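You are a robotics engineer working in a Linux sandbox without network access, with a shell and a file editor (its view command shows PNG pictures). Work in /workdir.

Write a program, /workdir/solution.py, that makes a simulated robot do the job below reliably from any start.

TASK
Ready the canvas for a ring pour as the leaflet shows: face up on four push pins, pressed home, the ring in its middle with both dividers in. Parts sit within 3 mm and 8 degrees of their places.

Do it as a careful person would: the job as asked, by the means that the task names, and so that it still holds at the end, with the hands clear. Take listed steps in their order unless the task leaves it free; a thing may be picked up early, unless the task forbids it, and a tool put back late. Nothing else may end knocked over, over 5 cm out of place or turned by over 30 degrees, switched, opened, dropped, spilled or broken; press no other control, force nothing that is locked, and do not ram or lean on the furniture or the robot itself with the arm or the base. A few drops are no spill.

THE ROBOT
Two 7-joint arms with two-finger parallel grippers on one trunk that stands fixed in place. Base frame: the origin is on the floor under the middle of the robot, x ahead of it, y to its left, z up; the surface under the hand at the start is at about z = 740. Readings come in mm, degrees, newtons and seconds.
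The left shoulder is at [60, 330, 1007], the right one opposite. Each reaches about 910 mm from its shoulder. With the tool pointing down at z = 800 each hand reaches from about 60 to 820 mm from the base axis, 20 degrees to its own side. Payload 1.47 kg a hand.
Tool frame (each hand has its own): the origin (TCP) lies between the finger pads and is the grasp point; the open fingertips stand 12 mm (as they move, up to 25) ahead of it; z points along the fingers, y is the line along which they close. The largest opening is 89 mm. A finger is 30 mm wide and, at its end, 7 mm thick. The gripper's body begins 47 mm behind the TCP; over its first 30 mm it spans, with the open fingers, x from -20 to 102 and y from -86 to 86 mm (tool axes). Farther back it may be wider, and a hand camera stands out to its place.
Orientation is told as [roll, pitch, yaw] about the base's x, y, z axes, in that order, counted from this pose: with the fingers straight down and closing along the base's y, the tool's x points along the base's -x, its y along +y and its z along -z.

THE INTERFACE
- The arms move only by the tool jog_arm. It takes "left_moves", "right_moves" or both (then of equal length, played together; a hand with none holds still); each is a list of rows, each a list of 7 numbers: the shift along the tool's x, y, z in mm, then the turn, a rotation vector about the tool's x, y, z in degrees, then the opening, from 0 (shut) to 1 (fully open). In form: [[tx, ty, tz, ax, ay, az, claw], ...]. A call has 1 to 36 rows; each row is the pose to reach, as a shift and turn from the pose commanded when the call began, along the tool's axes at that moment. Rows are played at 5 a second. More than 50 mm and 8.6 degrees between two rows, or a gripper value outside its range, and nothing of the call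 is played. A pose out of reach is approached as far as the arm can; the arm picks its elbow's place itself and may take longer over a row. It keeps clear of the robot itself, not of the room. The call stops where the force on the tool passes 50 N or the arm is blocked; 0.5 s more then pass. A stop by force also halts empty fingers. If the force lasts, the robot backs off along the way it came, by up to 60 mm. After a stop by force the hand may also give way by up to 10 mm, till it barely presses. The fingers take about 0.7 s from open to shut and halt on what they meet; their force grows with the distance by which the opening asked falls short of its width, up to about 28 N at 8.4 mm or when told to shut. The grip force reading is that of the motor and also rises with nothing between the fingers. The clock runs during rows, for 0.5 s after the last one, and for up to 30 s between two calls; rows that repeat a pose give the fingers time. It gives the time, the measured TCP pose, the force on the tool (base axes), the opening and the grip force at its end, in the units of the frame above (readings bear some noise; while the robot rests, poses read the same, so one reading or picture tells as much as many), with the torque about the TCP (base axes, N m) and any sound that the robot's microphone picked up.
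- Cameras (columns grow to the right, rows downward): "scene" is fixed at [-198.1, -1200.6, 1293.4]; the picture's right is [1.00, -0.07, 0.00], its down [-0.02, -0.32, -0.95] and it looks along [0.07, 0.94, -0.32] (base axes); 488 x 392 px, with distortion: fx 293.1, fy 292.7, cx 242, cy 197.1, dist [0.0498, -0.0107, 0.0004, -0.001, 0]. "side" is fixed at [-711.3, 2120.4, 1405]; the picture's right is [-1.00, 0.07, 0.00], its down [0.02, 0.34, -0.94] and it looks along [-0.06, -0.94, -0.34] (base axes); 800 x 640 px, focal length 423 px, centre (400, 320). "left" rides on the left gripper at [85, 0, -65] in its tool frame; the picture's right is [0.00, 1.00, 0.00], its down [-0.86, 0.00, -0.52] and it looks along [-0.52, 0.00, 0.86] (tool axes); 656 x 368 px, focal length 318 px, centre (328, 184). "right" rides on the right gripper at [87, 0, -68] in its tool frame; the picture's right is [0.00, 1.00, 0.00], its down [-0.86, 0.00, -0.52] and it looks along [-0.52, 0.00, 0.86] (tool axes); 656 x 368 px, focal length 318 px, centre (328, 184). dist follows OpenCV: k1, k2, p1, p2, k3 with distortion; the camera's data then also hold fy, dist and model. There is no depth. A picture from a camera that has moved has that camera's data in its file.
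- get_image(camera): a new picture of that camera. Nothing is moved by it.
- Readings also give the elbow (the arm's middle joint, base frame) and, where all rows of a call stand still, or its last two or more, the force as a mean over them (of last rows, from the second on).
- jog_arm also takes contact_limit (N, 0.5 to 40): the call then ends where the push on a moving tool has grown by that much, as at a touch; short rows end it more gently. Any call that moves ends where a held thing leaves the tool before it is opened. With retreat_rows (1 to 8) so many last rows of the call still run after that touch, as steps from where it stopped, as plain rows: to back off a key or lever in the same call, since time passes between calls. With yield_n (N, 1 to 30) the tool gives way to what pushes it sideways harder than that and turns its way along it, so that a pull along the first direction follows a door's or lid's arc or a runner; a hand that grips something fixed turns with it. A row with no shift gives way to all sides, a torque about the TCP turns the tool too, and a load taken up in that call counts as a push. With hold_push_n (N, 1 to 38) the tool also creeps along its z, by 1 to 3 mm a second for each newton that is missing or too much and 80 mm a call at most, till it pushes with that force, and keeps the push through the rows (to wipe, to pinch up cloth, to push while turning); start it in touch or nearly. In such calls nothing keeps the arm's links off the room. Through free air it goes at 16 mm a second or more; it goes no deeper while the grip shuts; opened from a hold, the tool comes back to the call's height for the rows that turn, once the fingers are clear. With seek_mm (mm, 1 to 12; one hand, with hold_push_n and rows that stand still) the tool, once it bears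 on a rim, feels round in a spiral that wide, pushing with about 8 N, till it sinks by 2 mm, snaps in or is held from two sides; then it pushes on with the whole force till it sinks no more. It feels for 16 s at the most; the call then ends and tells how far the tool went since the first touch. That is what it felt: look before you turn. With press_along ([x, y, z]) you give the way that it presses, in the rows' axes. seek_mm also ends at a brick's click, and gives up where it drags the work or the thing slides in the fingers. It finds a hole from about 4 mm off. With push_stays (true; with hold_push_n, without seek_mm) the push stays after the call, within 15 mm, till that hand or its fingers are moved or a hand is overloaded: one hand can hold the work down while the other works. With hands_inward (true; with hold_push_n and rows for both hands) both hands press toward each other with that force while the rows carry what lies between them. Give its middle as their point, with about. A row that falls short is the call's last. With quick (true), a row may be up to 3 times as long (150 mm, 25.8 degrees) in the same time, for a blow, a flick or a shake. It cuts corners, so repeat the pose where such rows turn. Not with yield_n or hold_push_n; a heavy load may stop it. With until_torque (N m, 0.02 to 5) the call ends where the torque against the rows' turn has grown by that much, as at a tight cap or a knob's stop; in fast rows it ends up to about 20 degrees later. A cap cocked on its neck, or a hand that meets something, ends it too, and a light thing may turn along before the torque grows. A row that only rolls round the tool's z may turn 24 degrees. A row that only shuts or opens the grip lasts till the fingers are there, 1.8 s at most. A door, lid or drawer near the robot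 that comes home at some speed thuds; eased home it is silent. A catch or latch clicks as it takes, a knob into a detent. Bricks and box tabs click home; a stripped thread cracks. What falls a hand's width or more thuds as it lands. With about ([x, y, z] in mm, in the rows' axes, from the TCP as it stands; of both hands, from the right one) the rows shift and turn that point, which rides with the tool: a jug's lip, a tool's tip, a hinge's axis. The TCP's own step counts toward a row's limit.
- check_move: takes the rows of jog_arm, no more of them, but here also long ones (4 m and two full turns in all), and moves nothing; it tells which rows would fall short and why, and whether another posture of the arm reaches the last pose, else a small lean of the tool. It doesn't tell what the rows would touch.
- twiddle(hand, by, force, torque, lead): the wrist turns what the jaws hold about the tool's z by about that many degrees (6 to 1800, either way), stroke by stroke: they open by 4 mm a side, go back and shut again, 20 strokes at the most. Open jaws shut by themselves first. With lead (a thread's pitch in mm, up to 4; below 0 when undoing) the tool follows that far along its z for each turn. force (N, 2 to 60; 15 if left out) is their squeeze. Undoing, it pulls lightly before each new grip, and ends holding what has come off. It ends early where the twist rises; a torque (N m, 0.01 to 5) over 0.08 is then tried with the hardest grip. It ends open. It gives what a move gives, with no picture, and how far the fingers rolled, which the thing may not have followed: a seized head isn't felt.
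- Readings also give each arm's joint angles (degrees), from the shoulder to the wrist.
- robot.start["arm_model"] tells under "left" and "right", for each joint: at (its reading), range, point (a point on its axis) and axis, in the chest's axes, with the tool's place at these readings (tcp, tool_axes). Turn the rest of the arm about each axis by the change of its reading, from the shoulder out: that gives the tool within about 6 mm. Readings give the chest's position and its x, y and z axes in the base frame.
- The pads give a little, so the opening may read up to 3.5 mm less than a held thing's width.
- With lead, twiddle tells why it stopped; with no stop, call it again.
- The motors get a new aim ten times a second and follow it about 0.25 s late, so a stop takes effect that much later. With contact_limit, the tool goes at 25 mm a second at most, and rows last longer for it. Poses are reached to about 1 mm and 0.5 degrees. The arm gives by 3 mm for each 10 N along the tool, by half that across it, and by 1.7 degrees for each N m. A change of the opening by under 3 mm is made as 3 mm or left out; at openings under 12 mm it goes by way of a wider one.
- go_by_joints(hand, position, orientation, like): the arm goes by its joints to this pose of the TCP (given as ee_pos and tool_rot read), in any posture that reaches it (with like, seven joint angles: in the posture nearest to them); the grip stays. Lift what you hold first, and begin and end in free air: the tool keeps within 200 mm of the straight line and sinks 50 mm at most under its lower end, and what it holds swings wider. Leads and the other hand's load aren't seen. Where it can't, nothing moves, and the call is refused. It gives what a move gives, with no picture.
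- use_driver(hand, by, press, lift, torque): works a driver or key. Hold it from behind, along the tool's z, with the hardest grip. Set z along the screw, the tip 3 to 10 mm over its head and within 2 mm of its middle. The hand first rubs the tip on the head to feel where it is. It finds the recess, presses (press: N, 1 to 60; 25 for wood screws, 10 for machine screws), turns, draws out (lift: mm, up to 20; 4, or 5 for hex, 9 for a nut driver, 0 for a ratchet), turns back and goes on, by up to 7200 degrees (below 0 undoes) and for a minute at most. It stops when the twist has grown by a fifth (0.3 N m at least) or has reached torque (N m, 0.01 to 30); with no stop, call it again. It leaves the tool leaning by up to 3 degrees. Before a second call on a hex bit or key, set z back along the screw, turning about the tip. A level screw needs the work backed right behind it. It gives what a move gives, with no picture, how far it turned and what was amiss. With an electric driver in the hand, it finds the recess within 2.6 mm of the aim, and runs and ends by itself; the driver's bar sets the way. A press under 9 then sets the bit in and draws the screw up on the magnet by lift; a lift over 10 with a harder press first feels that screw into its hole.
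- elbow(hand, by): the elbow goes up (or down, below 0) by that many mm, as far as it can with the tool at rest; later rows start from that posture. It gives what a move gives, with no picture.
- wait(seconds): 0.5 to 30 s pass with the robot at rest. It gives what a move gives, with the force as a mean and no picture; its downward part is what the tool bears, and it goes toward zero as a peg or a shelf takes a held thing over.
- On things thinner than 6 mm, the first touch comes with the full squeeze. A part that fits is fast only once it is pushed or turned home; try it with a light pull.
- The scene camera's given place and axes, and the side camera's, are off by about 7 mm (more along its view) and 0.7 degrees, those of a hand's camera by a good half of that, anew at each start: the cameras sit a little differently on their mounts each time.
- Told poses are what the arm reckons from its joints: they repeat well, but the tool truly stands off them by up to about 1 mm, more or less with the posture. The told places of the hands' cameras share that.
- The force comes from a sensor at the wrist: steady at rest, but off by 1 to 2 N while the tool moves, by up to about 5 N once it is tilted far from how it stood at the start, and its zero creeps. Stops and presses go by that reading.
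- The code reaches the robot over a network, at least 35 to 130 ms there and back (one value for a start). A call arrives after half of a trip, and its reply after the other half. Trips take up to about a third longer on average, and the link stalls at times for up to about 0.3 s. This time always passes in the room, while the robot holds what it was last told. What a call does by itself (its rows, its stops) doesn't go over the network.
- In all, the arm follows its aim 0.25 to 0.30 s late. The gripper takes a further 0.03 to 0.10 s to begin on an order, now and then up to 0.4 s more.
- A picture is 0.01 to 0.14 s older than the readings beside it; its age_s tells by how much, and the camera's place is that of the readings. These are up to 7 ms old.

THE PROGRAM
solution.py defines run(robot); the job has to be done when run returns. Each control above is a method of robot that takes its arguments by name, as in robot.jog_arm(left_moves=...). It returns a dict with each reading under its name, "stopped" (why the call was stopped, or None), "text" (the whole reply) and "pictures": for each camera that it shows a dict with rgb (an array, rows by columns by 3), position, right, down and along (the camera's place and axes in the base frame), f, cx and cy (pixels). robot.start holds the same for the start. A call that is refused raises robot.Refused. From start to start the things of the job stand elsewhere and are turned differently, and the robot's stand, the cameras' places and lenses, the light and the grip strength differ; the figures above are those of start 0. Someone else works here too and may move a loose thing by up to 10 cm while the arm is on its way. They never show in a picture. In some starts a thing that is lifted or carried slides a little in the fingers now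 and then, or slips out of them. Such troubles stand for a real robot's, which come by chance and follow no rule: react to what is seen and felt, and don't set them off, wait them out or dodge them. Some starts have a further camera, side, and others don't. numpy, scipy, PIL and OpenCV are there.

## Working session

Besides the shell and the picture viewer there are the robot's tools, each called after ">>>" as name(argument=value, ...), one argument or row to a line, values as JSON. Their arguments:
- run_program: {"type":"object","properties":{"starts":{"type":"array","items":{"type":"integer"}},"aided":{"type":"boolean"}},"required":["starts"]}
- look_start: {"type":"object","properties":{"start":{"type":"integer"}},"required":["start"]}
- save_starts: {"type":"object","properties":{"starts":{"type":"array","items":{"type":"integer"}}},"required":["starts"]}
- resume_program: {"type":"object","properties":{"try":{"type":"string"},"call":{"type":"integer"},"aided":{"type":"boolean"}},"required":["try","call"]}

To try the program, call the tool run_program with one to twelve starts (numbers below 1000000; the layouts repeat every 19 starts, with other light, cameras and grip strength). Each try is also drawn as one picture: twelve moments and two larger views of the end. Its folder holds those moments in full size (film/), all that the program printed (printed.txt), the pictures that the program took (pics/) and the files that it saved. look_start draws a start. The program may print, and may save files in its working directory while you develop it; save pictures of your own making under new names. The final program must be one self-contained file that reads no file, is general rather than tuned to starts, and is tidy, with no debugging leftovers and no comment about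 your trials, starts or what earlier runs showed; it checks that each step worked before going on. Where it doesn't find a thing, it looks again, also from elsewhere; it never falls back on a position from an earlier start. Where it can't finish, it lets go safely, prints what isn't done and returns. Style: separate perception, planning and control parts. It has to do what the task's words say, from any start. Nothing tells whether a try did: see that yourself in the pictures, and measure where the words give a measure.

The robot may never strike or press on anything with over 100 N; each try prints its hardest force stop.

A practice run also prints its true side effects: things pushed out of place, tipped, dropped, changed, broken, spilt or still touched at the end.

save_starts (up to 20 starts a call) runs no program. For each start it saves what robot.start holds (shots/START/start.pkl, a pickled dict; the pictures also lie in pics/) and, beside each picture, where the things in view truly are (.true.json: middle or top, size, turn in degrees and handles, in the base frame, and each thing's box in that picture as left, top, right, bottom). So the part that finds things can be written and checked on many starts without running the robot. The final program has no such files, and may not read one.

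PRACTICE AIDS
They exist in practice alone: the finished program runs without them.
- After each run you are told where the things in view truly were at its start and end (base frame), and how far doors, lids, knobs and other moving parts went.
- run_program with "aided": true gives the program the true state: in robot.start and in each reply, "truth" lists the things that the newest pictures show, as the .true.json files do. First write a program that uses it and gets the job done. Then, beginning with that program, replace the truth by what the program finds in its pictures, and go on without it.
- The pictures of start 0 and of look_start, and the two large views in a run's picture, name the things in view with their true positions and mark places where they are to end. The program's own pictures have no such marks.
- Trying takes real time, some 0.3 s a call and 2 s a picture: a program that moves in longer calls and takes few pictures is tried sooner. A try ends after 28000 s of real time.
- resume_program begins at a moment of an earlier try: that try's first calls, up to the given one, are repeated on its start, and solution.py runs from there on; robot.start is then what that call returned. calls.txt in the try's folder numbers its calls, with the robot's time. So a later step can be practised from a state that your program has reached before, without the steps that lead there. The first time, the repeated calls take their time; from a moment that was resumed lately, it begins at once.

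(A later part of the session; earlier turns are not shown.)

```bash
cd /workdir && ls && wc -l src/* && cat src/a_head.py src/a_const.py src/b_geom.py
```

```text
ck.sh
crop.py
e1.py
e2.py
e3.py
e4.py
e5.py
e6.py
e7.py
ed.py
kin.py
lib0.py
mk.sh
mkc.sh
mkr.sh
mont.py
mp.py
ms.sh
off.py
ortho.py
pics
runs
shots
sm.py
solution.py
src
src_bak1
src_bak2
start0
t.sh
t1.py
t10.py
t11.py
t12.py
t13.py
t14.py
t15.py
t16.py
t16b.py
t17.py
t18.py
t19.py
t2.py
t3.py
t4.py
t5.py
t6.py
t7.py
t8.py
t9.py
tab.py
tr.sh
v
x0.py
x1.py
x2.py
xc.py
xr.py
    28 src/a_const.py
    16 src/a_head.py
    71 src/b_geom.py
   275 src/c_vision.py
   425 src/d_parts.py
    96 src/e_kin.py
   282 src/f_plan.py
   251 src/g_arm.py
   825 src/h_job.py
    58 src/z_trace.py
  2327 total
"""Ready a canvas for a ring pour.

One hand picks each lying push pin and passes it to the other, which presses it into a corner of
the frame. The hands then turn the canvas over between them, the ring goes into the middle, and
the pink and the teal divider go into the ring. All lengths are mm, in the robot's base frame.
"""
import copy
from dataclasses import dataclass

import cv2
import numpy as np
from scipy import ndimage
from scipy.optimize import least_squares
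from scipy.spatial import cKDTree
from scipy.spatial.transform import Rotation

# The things of the job
TABLE_Z, BOARD_Z = 740.0, 746.0
BOARD_HALF = np.array([167.5, 380.0])
BLOCK_HALF, BLOCK_HEIGHT = 42.0, 12.0
BLOCK_ON_BOARD = 230.0                      # how far the wooden block stands left of the board's middle
CANVAS_HALF, CANVAS_HEIGHT = 101.6, 18.0
WOOD_HALF, WELL_HALF, HOLE_HALF = 92.6, 73.5, 86.3
CLOTH = 1.5
PIN_PROFILE = np.array([[-20.5, 7.95], [-17.6, 7.95], [-15.2, 5.7],    # (place on the axis, radius), head first
                        [-4.0, 6.0], [-1.55, 9.45], [1.55, 9.45]])
PIN_HEAD, (PIN_SEAT, PIN_RADIUS), PIN_TIP = PIN_PROFILE[0, 0], PIN_PROFILE[-1], 11.55
PIN_LENGTH = PIN_SEAT - PIN_HEAD            # what stands out of the frame
RING_RADIUS, RING_BORE, RING_HEIGHT = 28.9, 26.1, 46.0
RIB_HALF, RIB_SPAN = 4.0, (22.0, 25.0)        # the ribs to each side of a groove, at the ring's top
DIVIDER_HALF, DIVIDER_HEIGHT, DIVIDER_THICKNESS = 25.5, 60.0, 2.4
DIVIDER_TOP = 61.6                          # how high it stands over the canvas when it is in
DIVIDER_TURNS = {"pink": -90.0, "teal": 0.0}    # the way that each runs across the canvas
STAND_HALF, STAND_HEIGHT = (35.5, 16.0), 16.0

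# The grippers
FULL_OPENING = 89.0
PAD_HALF = 15.0
FINGER_REACH = np.array([[0, 19, 30, 45, 60, 70, 89], [24.5, 25.3, 25.1, 23.7, 21.2, 18.8, 12.5]])
CAMERA_PLACE = np.array([86.0, 0.0, -66.5])
CAMERA_SIGHT = np.array([-0.517, 0.0, 0.856])
TRAVEL_Z = 880.0


# ======================================================================================
# Geometry
# ======================================================================================

EX, EY, EZ = np.eye(3)
TOOL_DOWN = np.diag([-1.0, 1.0, -1.0])


class Miss(Exception):
    """A step went wrong, and may be tried again after a new look."""


def unit(v):
    v = np.asarray(v, float)
    return v / np.linalg.norm(v)


def heading(degrees):
    a = np.radians(degrees)
    return np.array([np.cos(a), np.sin(a), 0.0])


def bearing(v):
    return np.degrees(np.arctan2(v[1], v[0]))


def wrap(degrees, period=360.0):
    return (degrees + period / 2) % period - period / 2


def turn(axis, degrees):
    return Rotation.from_rotvec(unit(axis) * np.radians(degrees)).as_matrix()


def rotvec(matrix):
    return Rotation.from_matrix(matrix).as_rotvec(degrees=True)


def frame(z, x):
    """Axes (as columns) with the given z, and x as near to the given one as may be."""
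    z = unit(z)
    x = unit(x - z * np.dot(x, z))
    return np.column_stack([x, np.cross(z, x), z])


def tool_axes(yaw, pitch=0.0, roll=0.0):
    return Rotation.from_euler("xyz", [roll, pitch, yaw], degrees=True).as_matrix() @ TOOL_DOWN


def at_height(point, z):
    return np.array([point[0], point[1], z], float)


def level(v):
    return unit(at_height(v, 0.0))


def meeting_point(eyes, points, near):
    """Where the lines from the eyes through the points come closest; near settles it if they run alike."""
    normal, target = 0.01 * np.eye(3), 0.01 * near
    for eye, point in zip(eyes, points):
        across = np.eye(3) - np.outer(unit(point - eye), unit(point - eye))
        normal, target = normal + across, target + across @ point
    return np.linalg.solve(normal, target)


def gap(a, b):
    """The distance between two places, seen from above."""
    return np.linalg.norm((np.asarray(a) - b)[..., :2], axis=-1)
```

```bash
cd /workdir && cat src/g_arm.py src/z_trace.py x1.py mk.sh mkc.sh mkr.sh
```

```text
# ======================================================================================
# Control: an arm
# ======================================================================================

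class Arm:
    """One arm: moves to poses given in the base frame, and keeps its latest readings."""

    MAX_ROWS = 36
    HOME = (np.zeros(3), np.eye(3))

    def __init__(self, robot, name):
        self.robot, self.name = robot, name
        self.side = 1.0 if name == "left" else -1.0
        self.kinematics = Kinematics(robot.start, name)
        self.reply = robot.start
        self.other = None            # the other arm
        self.mount = Mount()
        self.offset = np.zeros(3)    # where this arm reckons things to be, less where they are
        self.load = None             # the part in the fingers, in the tool frame
        self.gripped = 0.0           # its width
        self.opening = min(self.width, FULL_OPENING)
        self.aim = self.pose         # the pose last commanded
        self.snapped = False         # whether a snap has been heard

    def reading(self, key):
        return np.array(self.reply[f"{self.name}_{key}"], float)

    @property
    def position(self):
        return self.reading("ee_pos") - self.offset

    @property
    def axes(self):
        roll, pitch, yaw = self.reading("tool_rot")
        return tool_axes(yaw, pitch, roll)

    @property
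    def pose(self):
        return self.position, self.axes

    @property
    def joints(self):
        return self.reading("joint angles")

    @property
    def force(self):
        return self.reading("ft_force")

    @property
    def width(self):
        return float(self.reading("grip_width"))

    @property
    def holds(self):
        return self.load is not None and self.width > 0.5 * self.gripped

    @property
    def held(self):
        return self.load.carried(self.HOME, self.pose)

    def take(self, part):
        self.load, self.gripped = part.carried(self.pose, self.HOME), self.width

    def correct(self, error):
        """Takes into account that the arm reckons things to be further by that much than they are."""
        self.offset, self.aim = self.offset + error, (self.aim[0] - error, self.aim[1])

    def pose_for(self, centre, axes):
        """The tool pose that gives the held part this pose."""
        tool = axes @ self.load.axes.T
        return centre - tool @ self.load.centre, tool

    def steered(self, position, axes):
        """The aim that brings the tool to a pose, given how it lags behind its present aim."""
        return position + self.aim[0] - self.position, self.aim[1] @ self.axes.T @ axes

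    def listen(self, reply):
        self.reply = self.other.reply = reply
        self.snapped |= "snap" in reply["text"].partition("heard")[2]

    def play(self, poses, **options):
        """Runs through poses, one a row; a third entry of a pose is its opening. Tells if it was stopped."""
        while poses:
            origin, axes = self.aim
            rows = []
            for pose in poses[:self.MAX_ROWS]:
                spin = rotvec(axes.T @ pose[1])
                if np.linalg.norm(spin) > 150:
                    break
                if len(pose) > 2:
                    self.opening = pose[2]
                claw = float(np.clip(self.opening / FULL_OPENING, 0, 1))
                rows.append([float(v) for v in (*(axes.T @ (pose[0] - origin)), *spin, claw)])
            self.listen(self.robot.jog_arm(**{f"{self.name}_moves": rows}, **options))
            trace(self, rows, options)
            stopped = self.reply["stopped"]
            if stopped and "left the tool" in stopped:
                loser = self.other if f"{self.other.name} hand" in stopped else self
                if loser.load is not None:
                    loser.load, self.aim = None, self.pose
                    raise Miss(f"what the {loser.name} hand held has slipped out")
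            if stopped:
                self.aim = (self.position, axes) if "contact_limit" in options else self.pose
                return True
            self.aim, poses = tuple(poses[len(rows) - 1][:2]), poses[len(rows):]
        return False

    def follow(self, poses):
        """Runs through poses in free air."""
        if self.play(poses):
            raise Miss(f"the {self.name} hand was stopped on its way")
        if np.linalg.norm(self.position - self.aim[0]) > 12 or np.linalg.norm(rotvec(self.axes.T @ self.aim[1])) > 5:
            self.aim = self.pose
            raise Miss(f"the {self.name} hand didn't reach its aim")

    def route(self, position, axes, speed, spin):
        """The rows to a pose, turning the wrist the way round that its range allows."""
        goal = (np.asarray(position, float), axes)
        swing, twist = swing_and_twist(self.aim[1], axes)
        laps = 0
        if abs(twist) > 5 and min(gap(self.other.position, end) for end in (self.aim[0], goal[0])) > 280:
            short, long = (abs(self.kinematics.follow(path_between(self.aim, goal, 12, n), self.joints)[0][6])
                           for n in (0, -np.sign(twist)))
            laps = -np.sign(twist) if short > 160 and long < short else 0
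        angle = np.hypot(np.linalg.norm(swing), twist + 360 * laps)
        seconds = max(np.linalg.norm(goal[0] - self.aim[0]) / speed, angle / spin)
        return path_between(self.aim, goal, max(1, int(np.ceil(seconds * 5))), laps, ease=True)

    def move(self, position, axes=None, opening=None, speed=145.0, spin=25.0):
        """A move through free air; speed in mm/s, spin in degrees/s."""
        if opening is not None:
            self.opening = opening
        self.follow(self.route(position, self.aim[1] if axes is None else axes, speed, spin))

    def shift(self, by, **options):
        self.move(self.aim[0] + by, **options)

    def rise(self, z=TRAVEL_Z, speed=100.0):
        if self.aim[0][2] < z - 1:
            self.move(self.kinematics.drawn_in(at_height(self.aim[0], z), self.aim[1]), speed=speed)

    def travel(self, position, axes, height=TRAVEL_Z, **options):
        """Goes up to a safe height, across, and down to a pose."""
        self.rise(height)
        if position[2] < height - 3:
            self.move(at_height(position, height), axes, **options)
        self.move(position, axes, **options)

    def approach(self, position, axes, way, stages=(14.0, 6.0, 0.0)):
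        """Comes up to a pose along a direction in stages, each of which makes good the last one's error."""
        for distance in stages:
            self.move(*self.steered(position - distance * way, axes), speed=60.0)

    def settle(self, position, axes):
        """Corrects the tool's pose again and again, until it is very near to the given one."""
        for _ in range(5):
            if np.linalg.norm(self.position - position) < 0.45:
                break
            aim, aim_axes = self.steered(position, axes)
            self.follow([(0.3 * self.aim[0] + 0.7 * aim, aim_axes)] * 2)

    def touch(self, by, limit, speed=10.0):
        """Goes along a shift until the push has grown by limit. Tells whether it touched."""
        count = max(1, int(np.ceil(np.linalg.norm(by) / speed * 5)))
        return self.play(path_between(self.aim, (self.aim[0] + by, self.aim[1]), count), contact_limit=limit)

    def descend(self, grip, distance):
        """Brings the open fingers up to a grip, feeling their way for the last of that distance."""
        position, axes = grip.pose
        self.opening = grip.opening
        self.approach(position - distance * axes[:, 2], axes, axes[:, 2], (8.0, 0.0))
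        self.touch(position - self.position, 4.0, speed=15.0)
        if (position - self.position) @ axes[:, 2] > grip.play:
            raise Miss("a finger came down on something")

    def drag(self, begin, end, opening, push):
        """Sets the fingertips on a thing and slides it along, from one place and turn of theirs to another."""
        self.travel(begin[0] + (finger_reach(opening) + 35) * EZ, begin[1], height=950, opening=opening)
        if not self.touch(-45 * EZ, 2.0, speed=15.0):
            raise Miss("there was nothing to slide")
        self.play(self.route(at_height(end[0], self.aim[0][2]), end[1], 25.0, 12.0), hold_push_n=push)
        self.aim = self.pose
        self.shift(45 * EZ, speed=60.0)

    def bear_down(self, position, axes, step):
        """One step down, which keeps the tool over a pose although the arm gives sideways under load."""
        aim, aim_axes = self.steered(position, axes)
        aim = at_height(0.2 * self.aim[0] + 0.8 * aim, self.aim[0][2] - step)
        if self.position[2] - self.aim[0][2] > 2.0:
            aim += 0.25 * step * level(self.kinematics.points[0] - position)
        if self.play([(aim, path_between(self.aim, (aim, aim_axes), 4)[2][1])] * 2):
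            raise Miss(f"the {self.name} hand was stopped as it pushed")

    def unload(self):
        """Takes the push off the tool, which stays where it is."""
        self.play(path_between(self.aim, self.pose, 6))

    def grip(self, opening):
        """Opens or shuts the fingers."""
        self.opening = opening
        if self.play([self.aim] * 4):
            self.play([self.aim] * 4)

    def grips(self, width):
        return max(width - 5.0, width / 2) < self.width < width + 2.0

    def close_on(self, part, width, name):
        """Shuts the fingers on a part, which they push into their middle."""
        self.grip(0.0)
        if not self.grips(width):
            raise Miss(f"the fingers missed {name}")
        closing = self.axes[:, 1]
        self.take(part.placed(part.centre - closing * ((part.middle - self.position) @ closing)))

    def release(self, opening):
        self.load = None
        self.grip(opening)

    def rest(self, seconds=0.5):
        """Waits, and gives the mean force on the tool."""
        self.listen(self.robot.wait(seconds=seconds))
        trace(self, [], {"rest": seconds})
        return self.force

    def unwind(self, position, axes):
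        """Goes to a high pose in the elbow-up posture, whatever posture the arm has now."""
        like = self.kinematics.natural(position, axes)
        if like is None or np.abs(self.kinematics.follow(path_between(self.aim, (position, axes), 12), self.joints)[0] - like).max() < 35:
            return self.move(position, axes)
        self.rise(position[2] - 60)
        angles = Rotation.from_matrix(axes @ TOOL_DOWN).as_euler("xyz", degrees=True)
        try:
            self.listen(self.robot.go_by_joints(hand=self.name, position=(position + self.offset).tolist(),
                                                orientation=angles.tolist(), like=like.tolist()))
            trace(self, [], {"unwind": np.round(like)})
            self.aim = self.pose
        except self.robot.Refused as why:
            log("refused", why)
        self.move(position, axes)

    def view(self):
        """A picture from the hand's camera, once the arm has come to rest."""
        self.rest()
        picture = self.robot.get_image(camera=self.name)["pictures"][self.name]
        return View(picture, self.mount, self.offset, box_corners(self.pose, gripper_boxes(self.width)[[0, 1, 2, 4, 5, 6]]))

    def look(self, position, axes):
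        self.move(position, axes)
        return self.view()


import pickle, sys, types
np.set_printoptions(suppress=True, linewidth=200, precision=2)
_T = open('trace.txt', 'w')
def log(*a):
    print(*a, file=_T, flush=True)
def trace(arm, rows, options):
    r = arm.reply
    extra = [l for l in r['text'].split('\n') if not l.startswith(('left', 'right', 'chest', 'time_s'))]
    log(f"  [{r['time_s']:.1f}] {arm.name[0]} n{len(rows)} {options or ''} at", r[arm.name + '_ee_pos'], r[arm.name + '_tool_rot'], 'F', r[arm.name + '_ft_force'], 'T', r[arm.name + '_wrist_torque'],
          'w', r[arm.name + '_grip_width'], r[arm.name + '_grasp_force'], 'q', [int(v) for v in r[arm.name + '_joint angles']], 'lag', arm.position-arm.aim[0] if not rows else '', ' | '.join(extra))
def truth(robot, name, cam='scene'):
    r = robot.get_image(camera=cam)
    for t in r.get('truth', []):
        if name in t['name'] and 'mailer' not in t['name']: log('   TRUTH', t['name'], t['centre'], t['yaw'], t['tilt'], t['foot_top_z'])
def _mod():
    m = types.ModuleType(Cell.__module__); m.__dict__.update(Cell.__init__.__globals__); sys.modules[Cell.__module__] = m
def checkpoint(cell, name):
    _mod(); keep = [(a.robot, a.reply) for a in cell.arms]
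    cell.left.rest(); t = cell.left.reply['time_s']
    for a in cell.arms: a.robot = a.reply = None
    pickle.dump(cell, open(f'ck_{name}.pkl', 'wb'))
    for a, (r, p) in zip(cell.arms, keep): a.robot, a.reply = r, p
    log('CHECKPOINT', name, t)
def restore(robot, path):
    _mod(); cell = pickle.load(open(path, 'rb'))
    for a in cell.arms: a.robot, a.reply = robot, robot.start
    cell.left.other, cell.right.other = cell.right, cell.left
    cell.scene.__dict__.setdefault('checked', True)
    for a in cell.arms:
        if np.linalg.norm(a.aim[0]-a.position)>5: a.aim=a.pose; a.opening=a.width
    pickle.dump([(a.offset,a.mount.error,a.mount.gains) for a in cell.arms]+[cell.scene.canvas.centre,cell.scene.canvas.yaw],open('cal.pkl','wb'))
    return cell

class Chaos:
    def __init__(self, robot, cell, rates, budget, seed=0):
        self.r, self.cell, self.rates, self.budget = robot, cell, rates, dict.fromkeys(rates, budget)
        self.rng = np.random.default_rng([seed, int(abs(robot.start['left_ee_pos'][0]) * 10), int(abs(robot.start['right_ee_pos'][1]) * 10)])
    def __getattr__(self, k): return getattr(self.r, k)
    def jog_arm(self, **kw):
        arm = self.cell.left if 'left_moves' in kw else self.cell.right
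        key = arm.name + '_moves'; rows = kw[key]
        kind = getattr(arm.load, 'name', type(arm.load).__name__)
        if self.budget.get(kind, 0) > 0 and arm.other.load is None and len(kw) == 1 and np.abs(rows[-1][:6]).max() > 0.5 and len(rows) > 2:
            hits = np.flatnonzero(self.rng.random(len(rows)) < self.rates[kind])
            if len(hits):
                self.budget[kind] -= 1
                claw = min(1.0, (arm.width + 8) / 89)
                rows = [list(r) for r in (rows + [rows[-1]] * 3)[:hits[0] + 3]][:36]
                for r in rows[hits[0]:]: r[6] = claw
                reply = dict(self.r.jog_arm(**{key: rows}))
                reply['stopped'] = f"({arm.name} hand): the held thing left the tool"
                arm.opening = claw * 89
                log('CHAOS', kind, arm.name, reply[arm.name + '_ee_pos'], reply[arm.name + '_tool_rot'])
                return reply
        return self.r.jog_arm(**kw)
def chaos(cell, rates, budget, seed=0):
    c = Chaos(cell.left.robot, cell, rates, budget, seed)
    for a in cell.arms: a.robot = c
def run(robot):
    cell=Cell(robot)
    #CHAOS
    steps=[Survey(cell)]+[SetPin(cell,c) for c in Scene.CORNERS]+[TurnCanvas(cell),SetRing(cell),SetDivider(cell,"pink"),SetDivider(cell,"teal"),CheckRing(cell)]
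    for k,step in enumerate(steps):
        if k: checkpoint(cell,k)
        why=step.perform()
        if why: print('not done',step.what,why); log('NOT DONE',step.what,why); break
    else: checkpoint(cell,len(steps))
    for a in cell.arms: cell.park(a)
    log('END');truth(robot,'')
#!/bin/bash
cat src/a_head.py src/a_const.py src/b_geom.py src/c_vision.py src/d_parts.py src/e_kin.py src/f_plan.py src/g_arm.py src/z_trace.py "$@" > solution.py
python -c "import ast;ast.parse(open('solution.py').read())"
#!/bin/bash
# mkc.sh "rates dict" budget seed
sed "s/#CHAOS/chaos(cell,$1,$2,${3:-0})/" x1.py > xc.py; ./mk.sh src/h_job.py xc.py
#!/bin/bash
# mkr.sh run checkpoint [last step] : build a solution that resumes there
d=$(ls -d /workdir/runs/$1* | head -1)
sed "s#cell=Cell(robot)#cell=restore(robot,'$d/ck_$2.pkl')#; s#for k,step in enumerate(steps):#for k,step in list(enumerate(steps))[$2:${3:-99}]:#" x1.py > xr.py
./mk.sh src/h_job.py xr.py; basename $d; ./ck.sh $1 $2
```

```bash
cd /workdir && sed -n 1,430p src/h_job.py
```

```text
# ======================================================================================
# Control: both arms, and looking with them
# ======================================================================================

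class Cell:
    """The two arms and what they know of the scene."""

    def __init__(self, robot):
        self.left, self.right = self.arms = Arm(robot, "left"), Arm(robot, "right")
        self.left.other, self.right.other = self.right, self.left
        self.scene = None

    def park(self, arm, centre=None):
        """Takes an arm out of the other one's way."""
        centre = self.scene.board.centre if centre is None else centre
        if arm.side * (arm.position[1] - centre[1]) < 400 or arm.position[2] < 1000:
            arm.rise(950)
            arm.unwind(np.array([380.0, centre[1] + arm.side * 430, 1060.0]), tool_axes(180, 10))

    def overview(self, arm, centre, aside):
        """A picture from straight above a place to the arm's own side of centre."""
        arm.rise(950)
        arm.opening = FULL_OPENING
        arm.unwind(*camera_pose([max(centre[0] + 20, 440), centre[1] + arm.side * aside, BOARD_Z], 430, tool_axes(180, 31)))
        return arm.view()

    def overviews(self, arm, asides=(170, 290, 50, -120)):
        """Pictures of the board from above, from one place after another."""
        self.park(arm.other)
        for aside in asides:
            yield self.overview(arm, self.scene.board.centre, aside)

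    def close_views(self, arm, target, distance, pitch, count=2):
        self.park(arm.other)
        arm.rise(950 if self.scene.face_up else TRAVEL_Z)
        arm.opening = FULL_OPENING
        return [arm.look(*pose) for pose in plan_views(arm.kinematics, self.scene, target, distance, pitch, count)]

    def nearer_arm(self, place):
        return self.left if place[1] > 0 else self.right

    def track_frame(self, views):
        """Brings the place of the face-down canvas up to date. Tells whether the views show it."""
        scene = self.scene
        square, share = fit_square(views, scene.canvas, frame_edges, (10, 4, 3))
        if share < 0.2:
            score, rough = spot_frame(views[0])
            if score < 0.65:
                return False
            rough.yaw = scene.canvas.yaw + wrap(rough.yaw - scene.canvas.yaw, 90)
            square, share = fit_square(views, rough, frame_edges, (10, 4, 3))
        log("frame", square.centre, square.yaw, share)
        if share >= 0.2:
            scene.canvas = square
        return share >= 0.2

    def find_canvas(self):
        """Finds the canvas, whichever way up it lies. Tells whether it lies flat."""
        scene, guesses = self.scene, []
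        for view in self.overviews(self.right, (0, 120, -100)):
            for face_up, spot, edges in ((False, spot_frame, frame_edges), (True, spot_face, face_edges)):
                score, rough = spot(view)
                square, share = fit_square([view], rough, edges, (8, 4, 3))
                log("canvas", face_up, score, square.centre, square.yaw, share)
                if score > 0.65 and share > 0.5:
                    scene.canvas, scene.face_up = square, face_up
                    return True
                guesses.append((score - 0.15 * face_up, rough, face_up))
        score, rough, face_up = max(guesses, key=lambda guess: guess[0])
        if score < 0.5:
            raise Miss("the canvas wasn't found")
        scene.canvas, scene.face_up = rough, face_up
        return False

    def track_ring(self, views, names=()):
        """Brings the ring's place and turn up to date, and gives those of the named dividers that are in it."""
        old = self.scene.ring
        ring = old.triangulate(views, 8, firm=(2, *Ring.UPRIGHT))
        log("ring", ring.centre, round(ring.support, 2), ring.groove_yaw(views))
        if ring.support < 0.4:
            raise Miss("the ring is no longer where it was seen")
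        ring.centre[2] = self.scene.floor(ring.centre) + RING_HEIGHT
        plates = list(filter(None, (spot_fitted(views, name, ring, self.scene.canvas) for name in names)))
        if plates:
            yaw = bearing(plates[-1].axes[:, 0])
        else:
            yaw = bearing(old.axes[:, 0]) if self.scene.fitted and not names else ring.groove_yaw(views)
        self.scene.ring = ring.placed(ring.centre, turn(EZ, yaw))
        return [plate.name for plate in plates]

    def inspect(self):
        """Measures the face-up canvas and the ring on it, and sees which dividers are in."""
        scene, arm = self.scene, self.right
        self.park(self.left)
        arm.rise(950)
        arm.opening = FULL_OPENING
        views = [arm.look(*camera_pose(scene.canvas.point(0, 0, 20), distance, tool_axes(yaw, pitch)))
                 for distance, yaw, pitch in ((250, 180, 31), (230, 130, 0))]
        canvas, share = fit_square(views, scene.canvas, face_edges, (8, 4, 3))
        log("face", canvas.centre, canvas.yaw, share)
        if share < 0.5:
            raise Miss("the canvas is no longer where it was seen")
        scene.canvas = canvas
        scene.fitted, scene.checked = self.track_ring(views, DIVIDER_TURNS), True

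    def confirm(self, arm, part, name):
        """A last look at a part from just above it, before the fingers go down."""
        score, seen = part.match(arm.view(), 12)
        log("last look", score, seen.centre - part.centre)
        if score < 0.45 or np.linalg.norm(seen.centre - part.centre) > 4.0:
            raise Miss(f"{name} has been moved")

    def measure_held(self, arm, views):
        """Measures anew how a part sits in the fingers, in which it may have slid or turned."""
        part = arm.held
        best = part.triangulate(views, 8)
        for angle in (-12, 12, -25, 25, -40, 40):
            if best.support > 0.6:
                break
            spin = turn(arm.axes[:, 1], angle)
            turned = part.placed(part.middle + spin @ (part.centre - part.middle), spin @ part.axes)
            best = max(best, turned.triangulate(views, 14), key=lambda fit: fit.support)
        old = arm.load
        if best.support < 0.35:
            log("held? ", best.support)
            raise Miss(f"what the {arm.name} hand holds wasn't seen")
        arm.take(best)
        log("held", arm.name, arm.load.centre, arm.load.axes[:, 2], "change", arm.load.centre - old.centre, rotvec(arm.load.axes @ old.axes.T), round(best.support, 2))

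    def carry(self, arm, position, axes, radius):
        """Takes the hand's load to above a pose, low over the things, so that it wouldn't fall far."""
        points, begin = self.scene.obstacles(), arm.aim
        route, underside = low_route(points, arm.held.middle, position + axes @ arm.load.middle, radius,
                                     BOARD_Z + 2 * PIN_RADIUS)
        height = max(position[2], underside - min((arm.load.surface() @ tool.T)[:, 2].min() for tool in (begin[1], axes)))
        log("carry", len(route), underside, height - arm.position[2])
        arm.rise(height, speed=50.0)
        for place in route[:-1]:
            arm.move(at_height(place - begin[1] @ arm.load.middle, height), speed=70.0)
        arm.move(at_height(position, height), axes, speed=70.0)

    def free_hand(self, arm):
        """Opens a hand that holds nothing any longer, and draws it back."""
        arm.unload()
        arm.release(min(arm.width + 12, FULL_OPENING) if arm.opening < arm.width - 1 else arm.width)
        if arm.position[2] < 950:
            arm.shift(-45 * arm.axes[:, 2], speed=60.0)


# ======================================================================================
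# Control: the steps of the job
# ======================================================================================

class Step:
    """A step of the job, which is tried anew after a miss."""

    ATTEMPTS = 9
    what = ""

    def __init__(self, cell):
        self.cell, self.left, self.right = cell, cell.left, cell.right

    @property
    def scene(self):
        return self.cell.scene

    def attempt(self):
        raise NotImplementedError

    def set_down(self, arm):
        """Puts what a hand holds in a safe place."""
        raise NotImplementedError

    def recover(self):
        """Leaves both hands empty and clear of the things."""
        self.left.rest(1.0)
        if self.scene:
            self.scene.checked = False
        for arm in sorted(self.cell.arms, key=lambda arm: arm.holds):
            try:
                if arm.holds:
                    self.cell.park(arm.other)
                    self.set_down(arm)
                else:
                    self.cell.free_hand(arm)
            except Miss as miss:
                log("MISS in recovery", miss)
                continue

    def perform(self):
        """Gives None once the step is done, else why its last attempt failed."""
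        for _ in range(self.ATTEMPTS):
            try:
                if any(arm.load is not None for arm in self.cell.arms):
                    self.recover()
                return self.attempt()
            except Miss as miss:
                reason = str(miss)
                log("MISS", miss); self.left.rest(1.0); truth(self.left.robot, '')
                self.recover()
        return reason


class Survey(Step):
    """Finds the canvas, measures on it how each hand's camera sits, and finds what stands round it."""

    ATTEMPTS = 3
    what = "finding the things"

    def find_canvas(self):
        for aside in (200, 300, 120):
            views = [self.cell.overview(arm, (420, 0), aside) for arm in self.cell.arms]
            score, rough = max((spot_frame(view) for view in views), key=lambda match: match[0])
            if score > 0.65:
                return rough
        raise Miss("the canvas wasn't found")

    def calibrate(self, rough):
        """Makes both arms and their cameras agree on where the canvas is, and gives it."""
        arms, pictures, own = self.cell.arms, [], []
        for arm in arms:
            self.cell.park(arm.other, rough.centre)
            views = [arm.look(*camera_pose(rough.centre, 280, tool_axes(yaw * arm.side, pitch, roll * arm.side)))
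                     for yaw, pitch, roll in ((40, 10, 0), (100, 0, 0), (180, 28, 0), (270, 10, 0), (180, 20, 25))]
            square, share = fit_square(views, rough, frame_edges, (9, 4, 3), [arm.mount], (1, 1, 1, 1))
            log("calibrated", arm.name, square.centre, square.yaw, share, arm.mount.error)
            if share < 0.7:
                raise Miss("the canvas couldn't be measured")
            arm.mount.gains = white_balance(views, square)
            pictures.append(views)
            own.append(square)
        canvas = Square(at_height((own[0].centre + own[1].centre) / 2, rough.centre[2]), (own[0].yaw + own[1].yaw) / 2)
        if gap(own[0].centre, own[1].centre) > 6:
            raise Miss("the canvas has been moved")
        for arm, views in zip(arms, pictures):
            square, share = fit_square(views, canvas, frame_edges, (6, 3), [arm.mount], (1, 1, 1, 0))
            log("calibrated", arm.name, square.centre, square.yaw, share, arm.mount.error)
            arm.correct(square.centre - canvas.centre)
        return canvas

    def attempt(self):
        cell = self.cell
        for arm in cell.arms:
            arm.rise(1100)
        canvas = self.calibrate(self.find_canvas())
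        pickle.dump([(a.offset,a.mount.error,a.mount.gains) for a in cell.arms]+[canvas.centre,canvas.yaw],open('cal.pkl','wb')) # DEBUG
        cell.park(self.right, canvas.centre)
        for aside in (230, 130, 330):
            view = cell.overview(self.left, canvas.centre, aside)
            score, block = spot_block(view)
            if score > 0.8:
                break
        else:
            raise Miss("the board's block wasn't found")
        cell.scene = scene = Scene(canvas, fit_square([view], block, block_edges)[0])
        log("block", score, scene.block.centre, scene.block.yaw)
        for view in cell.overviews(self.right):
            scene.ring = scene.ring or spot_ring(view, scene.board, BOARD_HALF)
            for name in DIVIDER_TURNS:
                patch = divider_patch(view, name, scene.board)
                if name not in scene.dividers and patch.any():
                    plate = standing_divider(view, name, scene.board, patch)
                    log(name, plate.centre, plate.support)
                    if plate.support > 0.3:
                        scene.dividers[name] = plate
            if scene.ring and len(scene.dividers) == 2:
                break
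        scene.stands = [Square(at_height(plate.centre, BOARD_Z + STAND_HEIGHT), bearing(plate.axes[:, 0]))
                        for plate in scene.dividers.values()]


class SetPin(Step):
    """The left hand picks a pin and passes it to the right one, which presses it into a corner."""

    def __init__(self, cell, corner):
        super().__init__(cell)
        self.corner = corner
        self.what = f"the pin at the {'far' if corner[0] > 0 else 'near'} {'left' if corner[1] > 0 else 'right'} corner"

    @property
    def hole(self):
        return self.scene.hole(self.corner)

    def attempt(self):
        if self.corner in self.scene.filled:
            return
        pin = self.find()
        if pin.axis[2] < -0.8 and gap(pin.along(PIN_TIP), self.hole) < 6:
            self.push_home(pin)
        else:
            self.fetch(pin)
            self.hand_over()
            self.watch()
            self.insert()
        self.scene.filled.append(self.corner)
        self.right.release(32.0)
        self.right.shift(45 * EZ, speed=60.0)

    def find(self):
        """The loose pin that lies by the hole, else the one that lies most freely, measured from close by."""
        scene = self.scene
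        for view in self.cell.overviews(self.left):
            self.cell.track_frame([view])
            spots = spot_pins(view, scene)
            if spots:
                break
        else:
            raise Miss("no loose pin was found")
        log("spots", spots)
        scene.loose = []
        fixed = cKDTree(scene.obstacles()[:, :2])

        def room(spot):
            return min([fixed.query(spot[:2])[0], 40] + [gap(spot, other) - 12 for other in spots if other is not spot])

        return self.study(max(spots, key=lambda spot: (gap(spot, self.hole) < 35, room(spot))))

    def study(self, spot):
        """Measures the pin at a place, and with it its neighbours and the block."""
        scene = self.scene
        views = self.cell.close_views(self.left, spot, 190, 15)
        near = sorted((place for place in spot_pins(views[0], scene) if gap(place, spot) < 75), key=lambda p: gap(p, spot))
        scene.loose = [measure_loose_pin(views, place, scene.floor(place)) for place in near]
        for pin in scene.loose: log("pin", pin.centre, pin.axis, round(pin.support, 2))
        if not near or scene.loose[0].support < 0.4:
            raise Miss("a pin is no longer where it was seen")
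        block, share = fit_square(views, scene.block, block_edges, (5, 3))
        log("block", block.centre, block.yaw, share)
        if share > 0.4:
            scene.block = block
        return scene.loose[0]

    def pick(self, pin, grip):
        """Takes a pin in the left hand, after a last look from just above it."""
        arm = self.left
        position, axes = grip.pose
        arm.travel(position + 40 * EZ, axes, opening=45.0)
        self.cell.confirm(arm, pin, "a pin")
        arm.descend(grip, 22.0)
        arm.grip(0.0)
        if not arm.grips(grip.width) and not arm.grips(2 * PIN_PROFILE[0, 1]):
            raise Miss("the fingers missed a pin")
        arm.take(pin.placed(pin.centre - axes[:, 1] * ((pin.middle - arm.position) @ axes[:, 1]) * (grip.width < 25)))
        self.scene.loose.remove(pin)

    def set_down(self, arm):
        """Lays the held pin on a free part of the board, and gives the place."""
        (position, axes), place = laying_pose(arm, self.left, self.scene)
        if arm is self.left and arm.axes[2, 2] < -0.99:
            self.cell.carry(arm, position + 10 * EZ, axes, 45.0)
            arm.move(position + 10 * EZ, axes, speed=60.0)
        else:
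            arm.travel(position + 10 * EZ, axes)
        arm.touch(-14 * EZ, 3.0)
        arm.shift(0.5 * EZ)
        arm.release(arm.width + 14)
        arm.rise()
        return place

    def nudge(self, pin):
        """Rolls a pin that can't be gripped a little way out into the open, and gives the place."""
        scene, top = self.scene, pin.middle + PIN_RADIUS * EZ
        inside = scene.canvas.within(top, WELL_HALF)
        way = level((scene.canvas.centre if inside else free_places(scene, top, scene.obstacles(but=[pin]), 0.3)[0]) - top)
        axes = easiest(self.left, [(top, frame(-EZ, sign * way)) for sign in (1, -1)])[1]
        self.left.drag((top + 5 * way, axes), (top + 40 * way, axes), 0.0, 3.0)
        return pin.middle + 15 * way

    def fetch(self, pin):
        """Brings a pin into the left hand, head free; one in a tight spot is first laid elsewhere."""
        arm = self.left
        for _ in range(4):
            points = self.scene.obstacles(but=[pin])
            grip = best_grip(passing_grips(pin), arm.kinematics, points)
            if grip:
                log("passing grip", grip.opening, grip.cost)
                return self.pick(pin, grip)
            grip = best_grip(shifting_grips(pin), arm.kinematics, points, least=0.3)
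            if grip:
                log("shifting grip", grip.opening, grip.width, grip.cost, (grip.pose[0] - pin.centre) @ pin.axes)
                self.pick(pin, grip)
            pin = self.study(self.set_down(arm) if grip else self.nudge(pin))
        raise Miss("there is no room to grip a pin")

    def hand_over(self):
        """The right hand takes the pin by its head, low over the hollow of the frame."""
        giver, taker, canvas = self.left, self.right, self.scene.canvas
        giver.take(Pin(giver.held.centre, frame(giver.held.axis, giver.axes[:, 2])))
        self.cell.carry(giver, *giver.pose_for(canvas.centre, frame(EY, -EZ)), 45.0)
        giver.shift((canvas.centre[2] + 40 - giver.held.centre[2]) * EZ, speed=60.0)
        giver.move(*giver.pose_for(canvas.point(0, 0, 58), frame(SLANT, UNDER)), speed=60.0)
        ahead = finger_reach(2 * PIN_RADIUS)
        taker.travel(giver.held.along(PIN_HEAD - ahead - 25), frame(SLANT, UNDER), height=930, opening=32.0)
        self.cell.measure_held(giver, [giver.view(), taker.view()])
        pin = giver.held
        pads = np.concatenate(box_corners(giver.pose, gripper_boxes(giver.width)[[0, 4]]))
        depth = min(13.0, ((pads - pin.along(PIN_HEAD)) @ pin.axis).min() - 1.5)
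        position, axes = pin.along(PIN_HEAD - ahead + depth), frame(pin.axis, UNDER)
        log("depth", depth, clearance((position, axes), 32.0, self.scene.obstacles()))
        if depth < 5.0 or pin.axis @ SLANT < 0.8 or clearance((position, axes), 32.0, self.scene.obstacles()) < 6:
            raise Miss("the pin has slid in the fingers")
        taker.approach(pin.along(PIN_HEAD - ahead - 3), axes, pin.axis, (12.0, 5.0, 0.0))
        taker.touch(position - taker.position, 4.0, speed=15.0)
        taker.grip(0.0)
        if not taker.grips(2 * PIN_PROFILE[0, 1]):
            raise Miss("the right hand missed the pin's head")
        taker.take(Pin(pin.centre, axes))
        giver.release(36.0)
        giver.shift(-50 * giver.axes[:, 2], speed=80.0)

    def over_hole(self, height, aside=(0, 0)):
        """The right hand's pose that has the pin upright, with its tip that high over the hole."""
        return self.right.pose_for(self.hole + [*aside, height + PIN_TIP], frame(-EZ, -EY))

    def measure(self):
        """Measures the frame and the held pin with both cameras. Gives the gap under the pin's flange."""
        arm, hole = self.right, self.hole
        views = [arm.view(), self.left.view()]
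        if not self.cell.track_frame(views) or gap(hole, self.hole) > 15:
            raise Miss("the canvas has been moved")
        self.cell.measure_held(arm, views)
        arm.take(Pin(arm.held.centre, frame(arm.held.axis, arm.axes[:, 0])))
        return arm.held.along(PIN_SEAT)[2] - hole[2]

    def press(self, pose):
        """Pushes the pin straight down. Tells whether it went home."""
        arm, surface = self.right, self.scene.canvas.centre[2]
        arm.snapped, zero = False, arm.force[2]
        for _ in range(26):
            arm.bear_down(*pose, 1.8)
```

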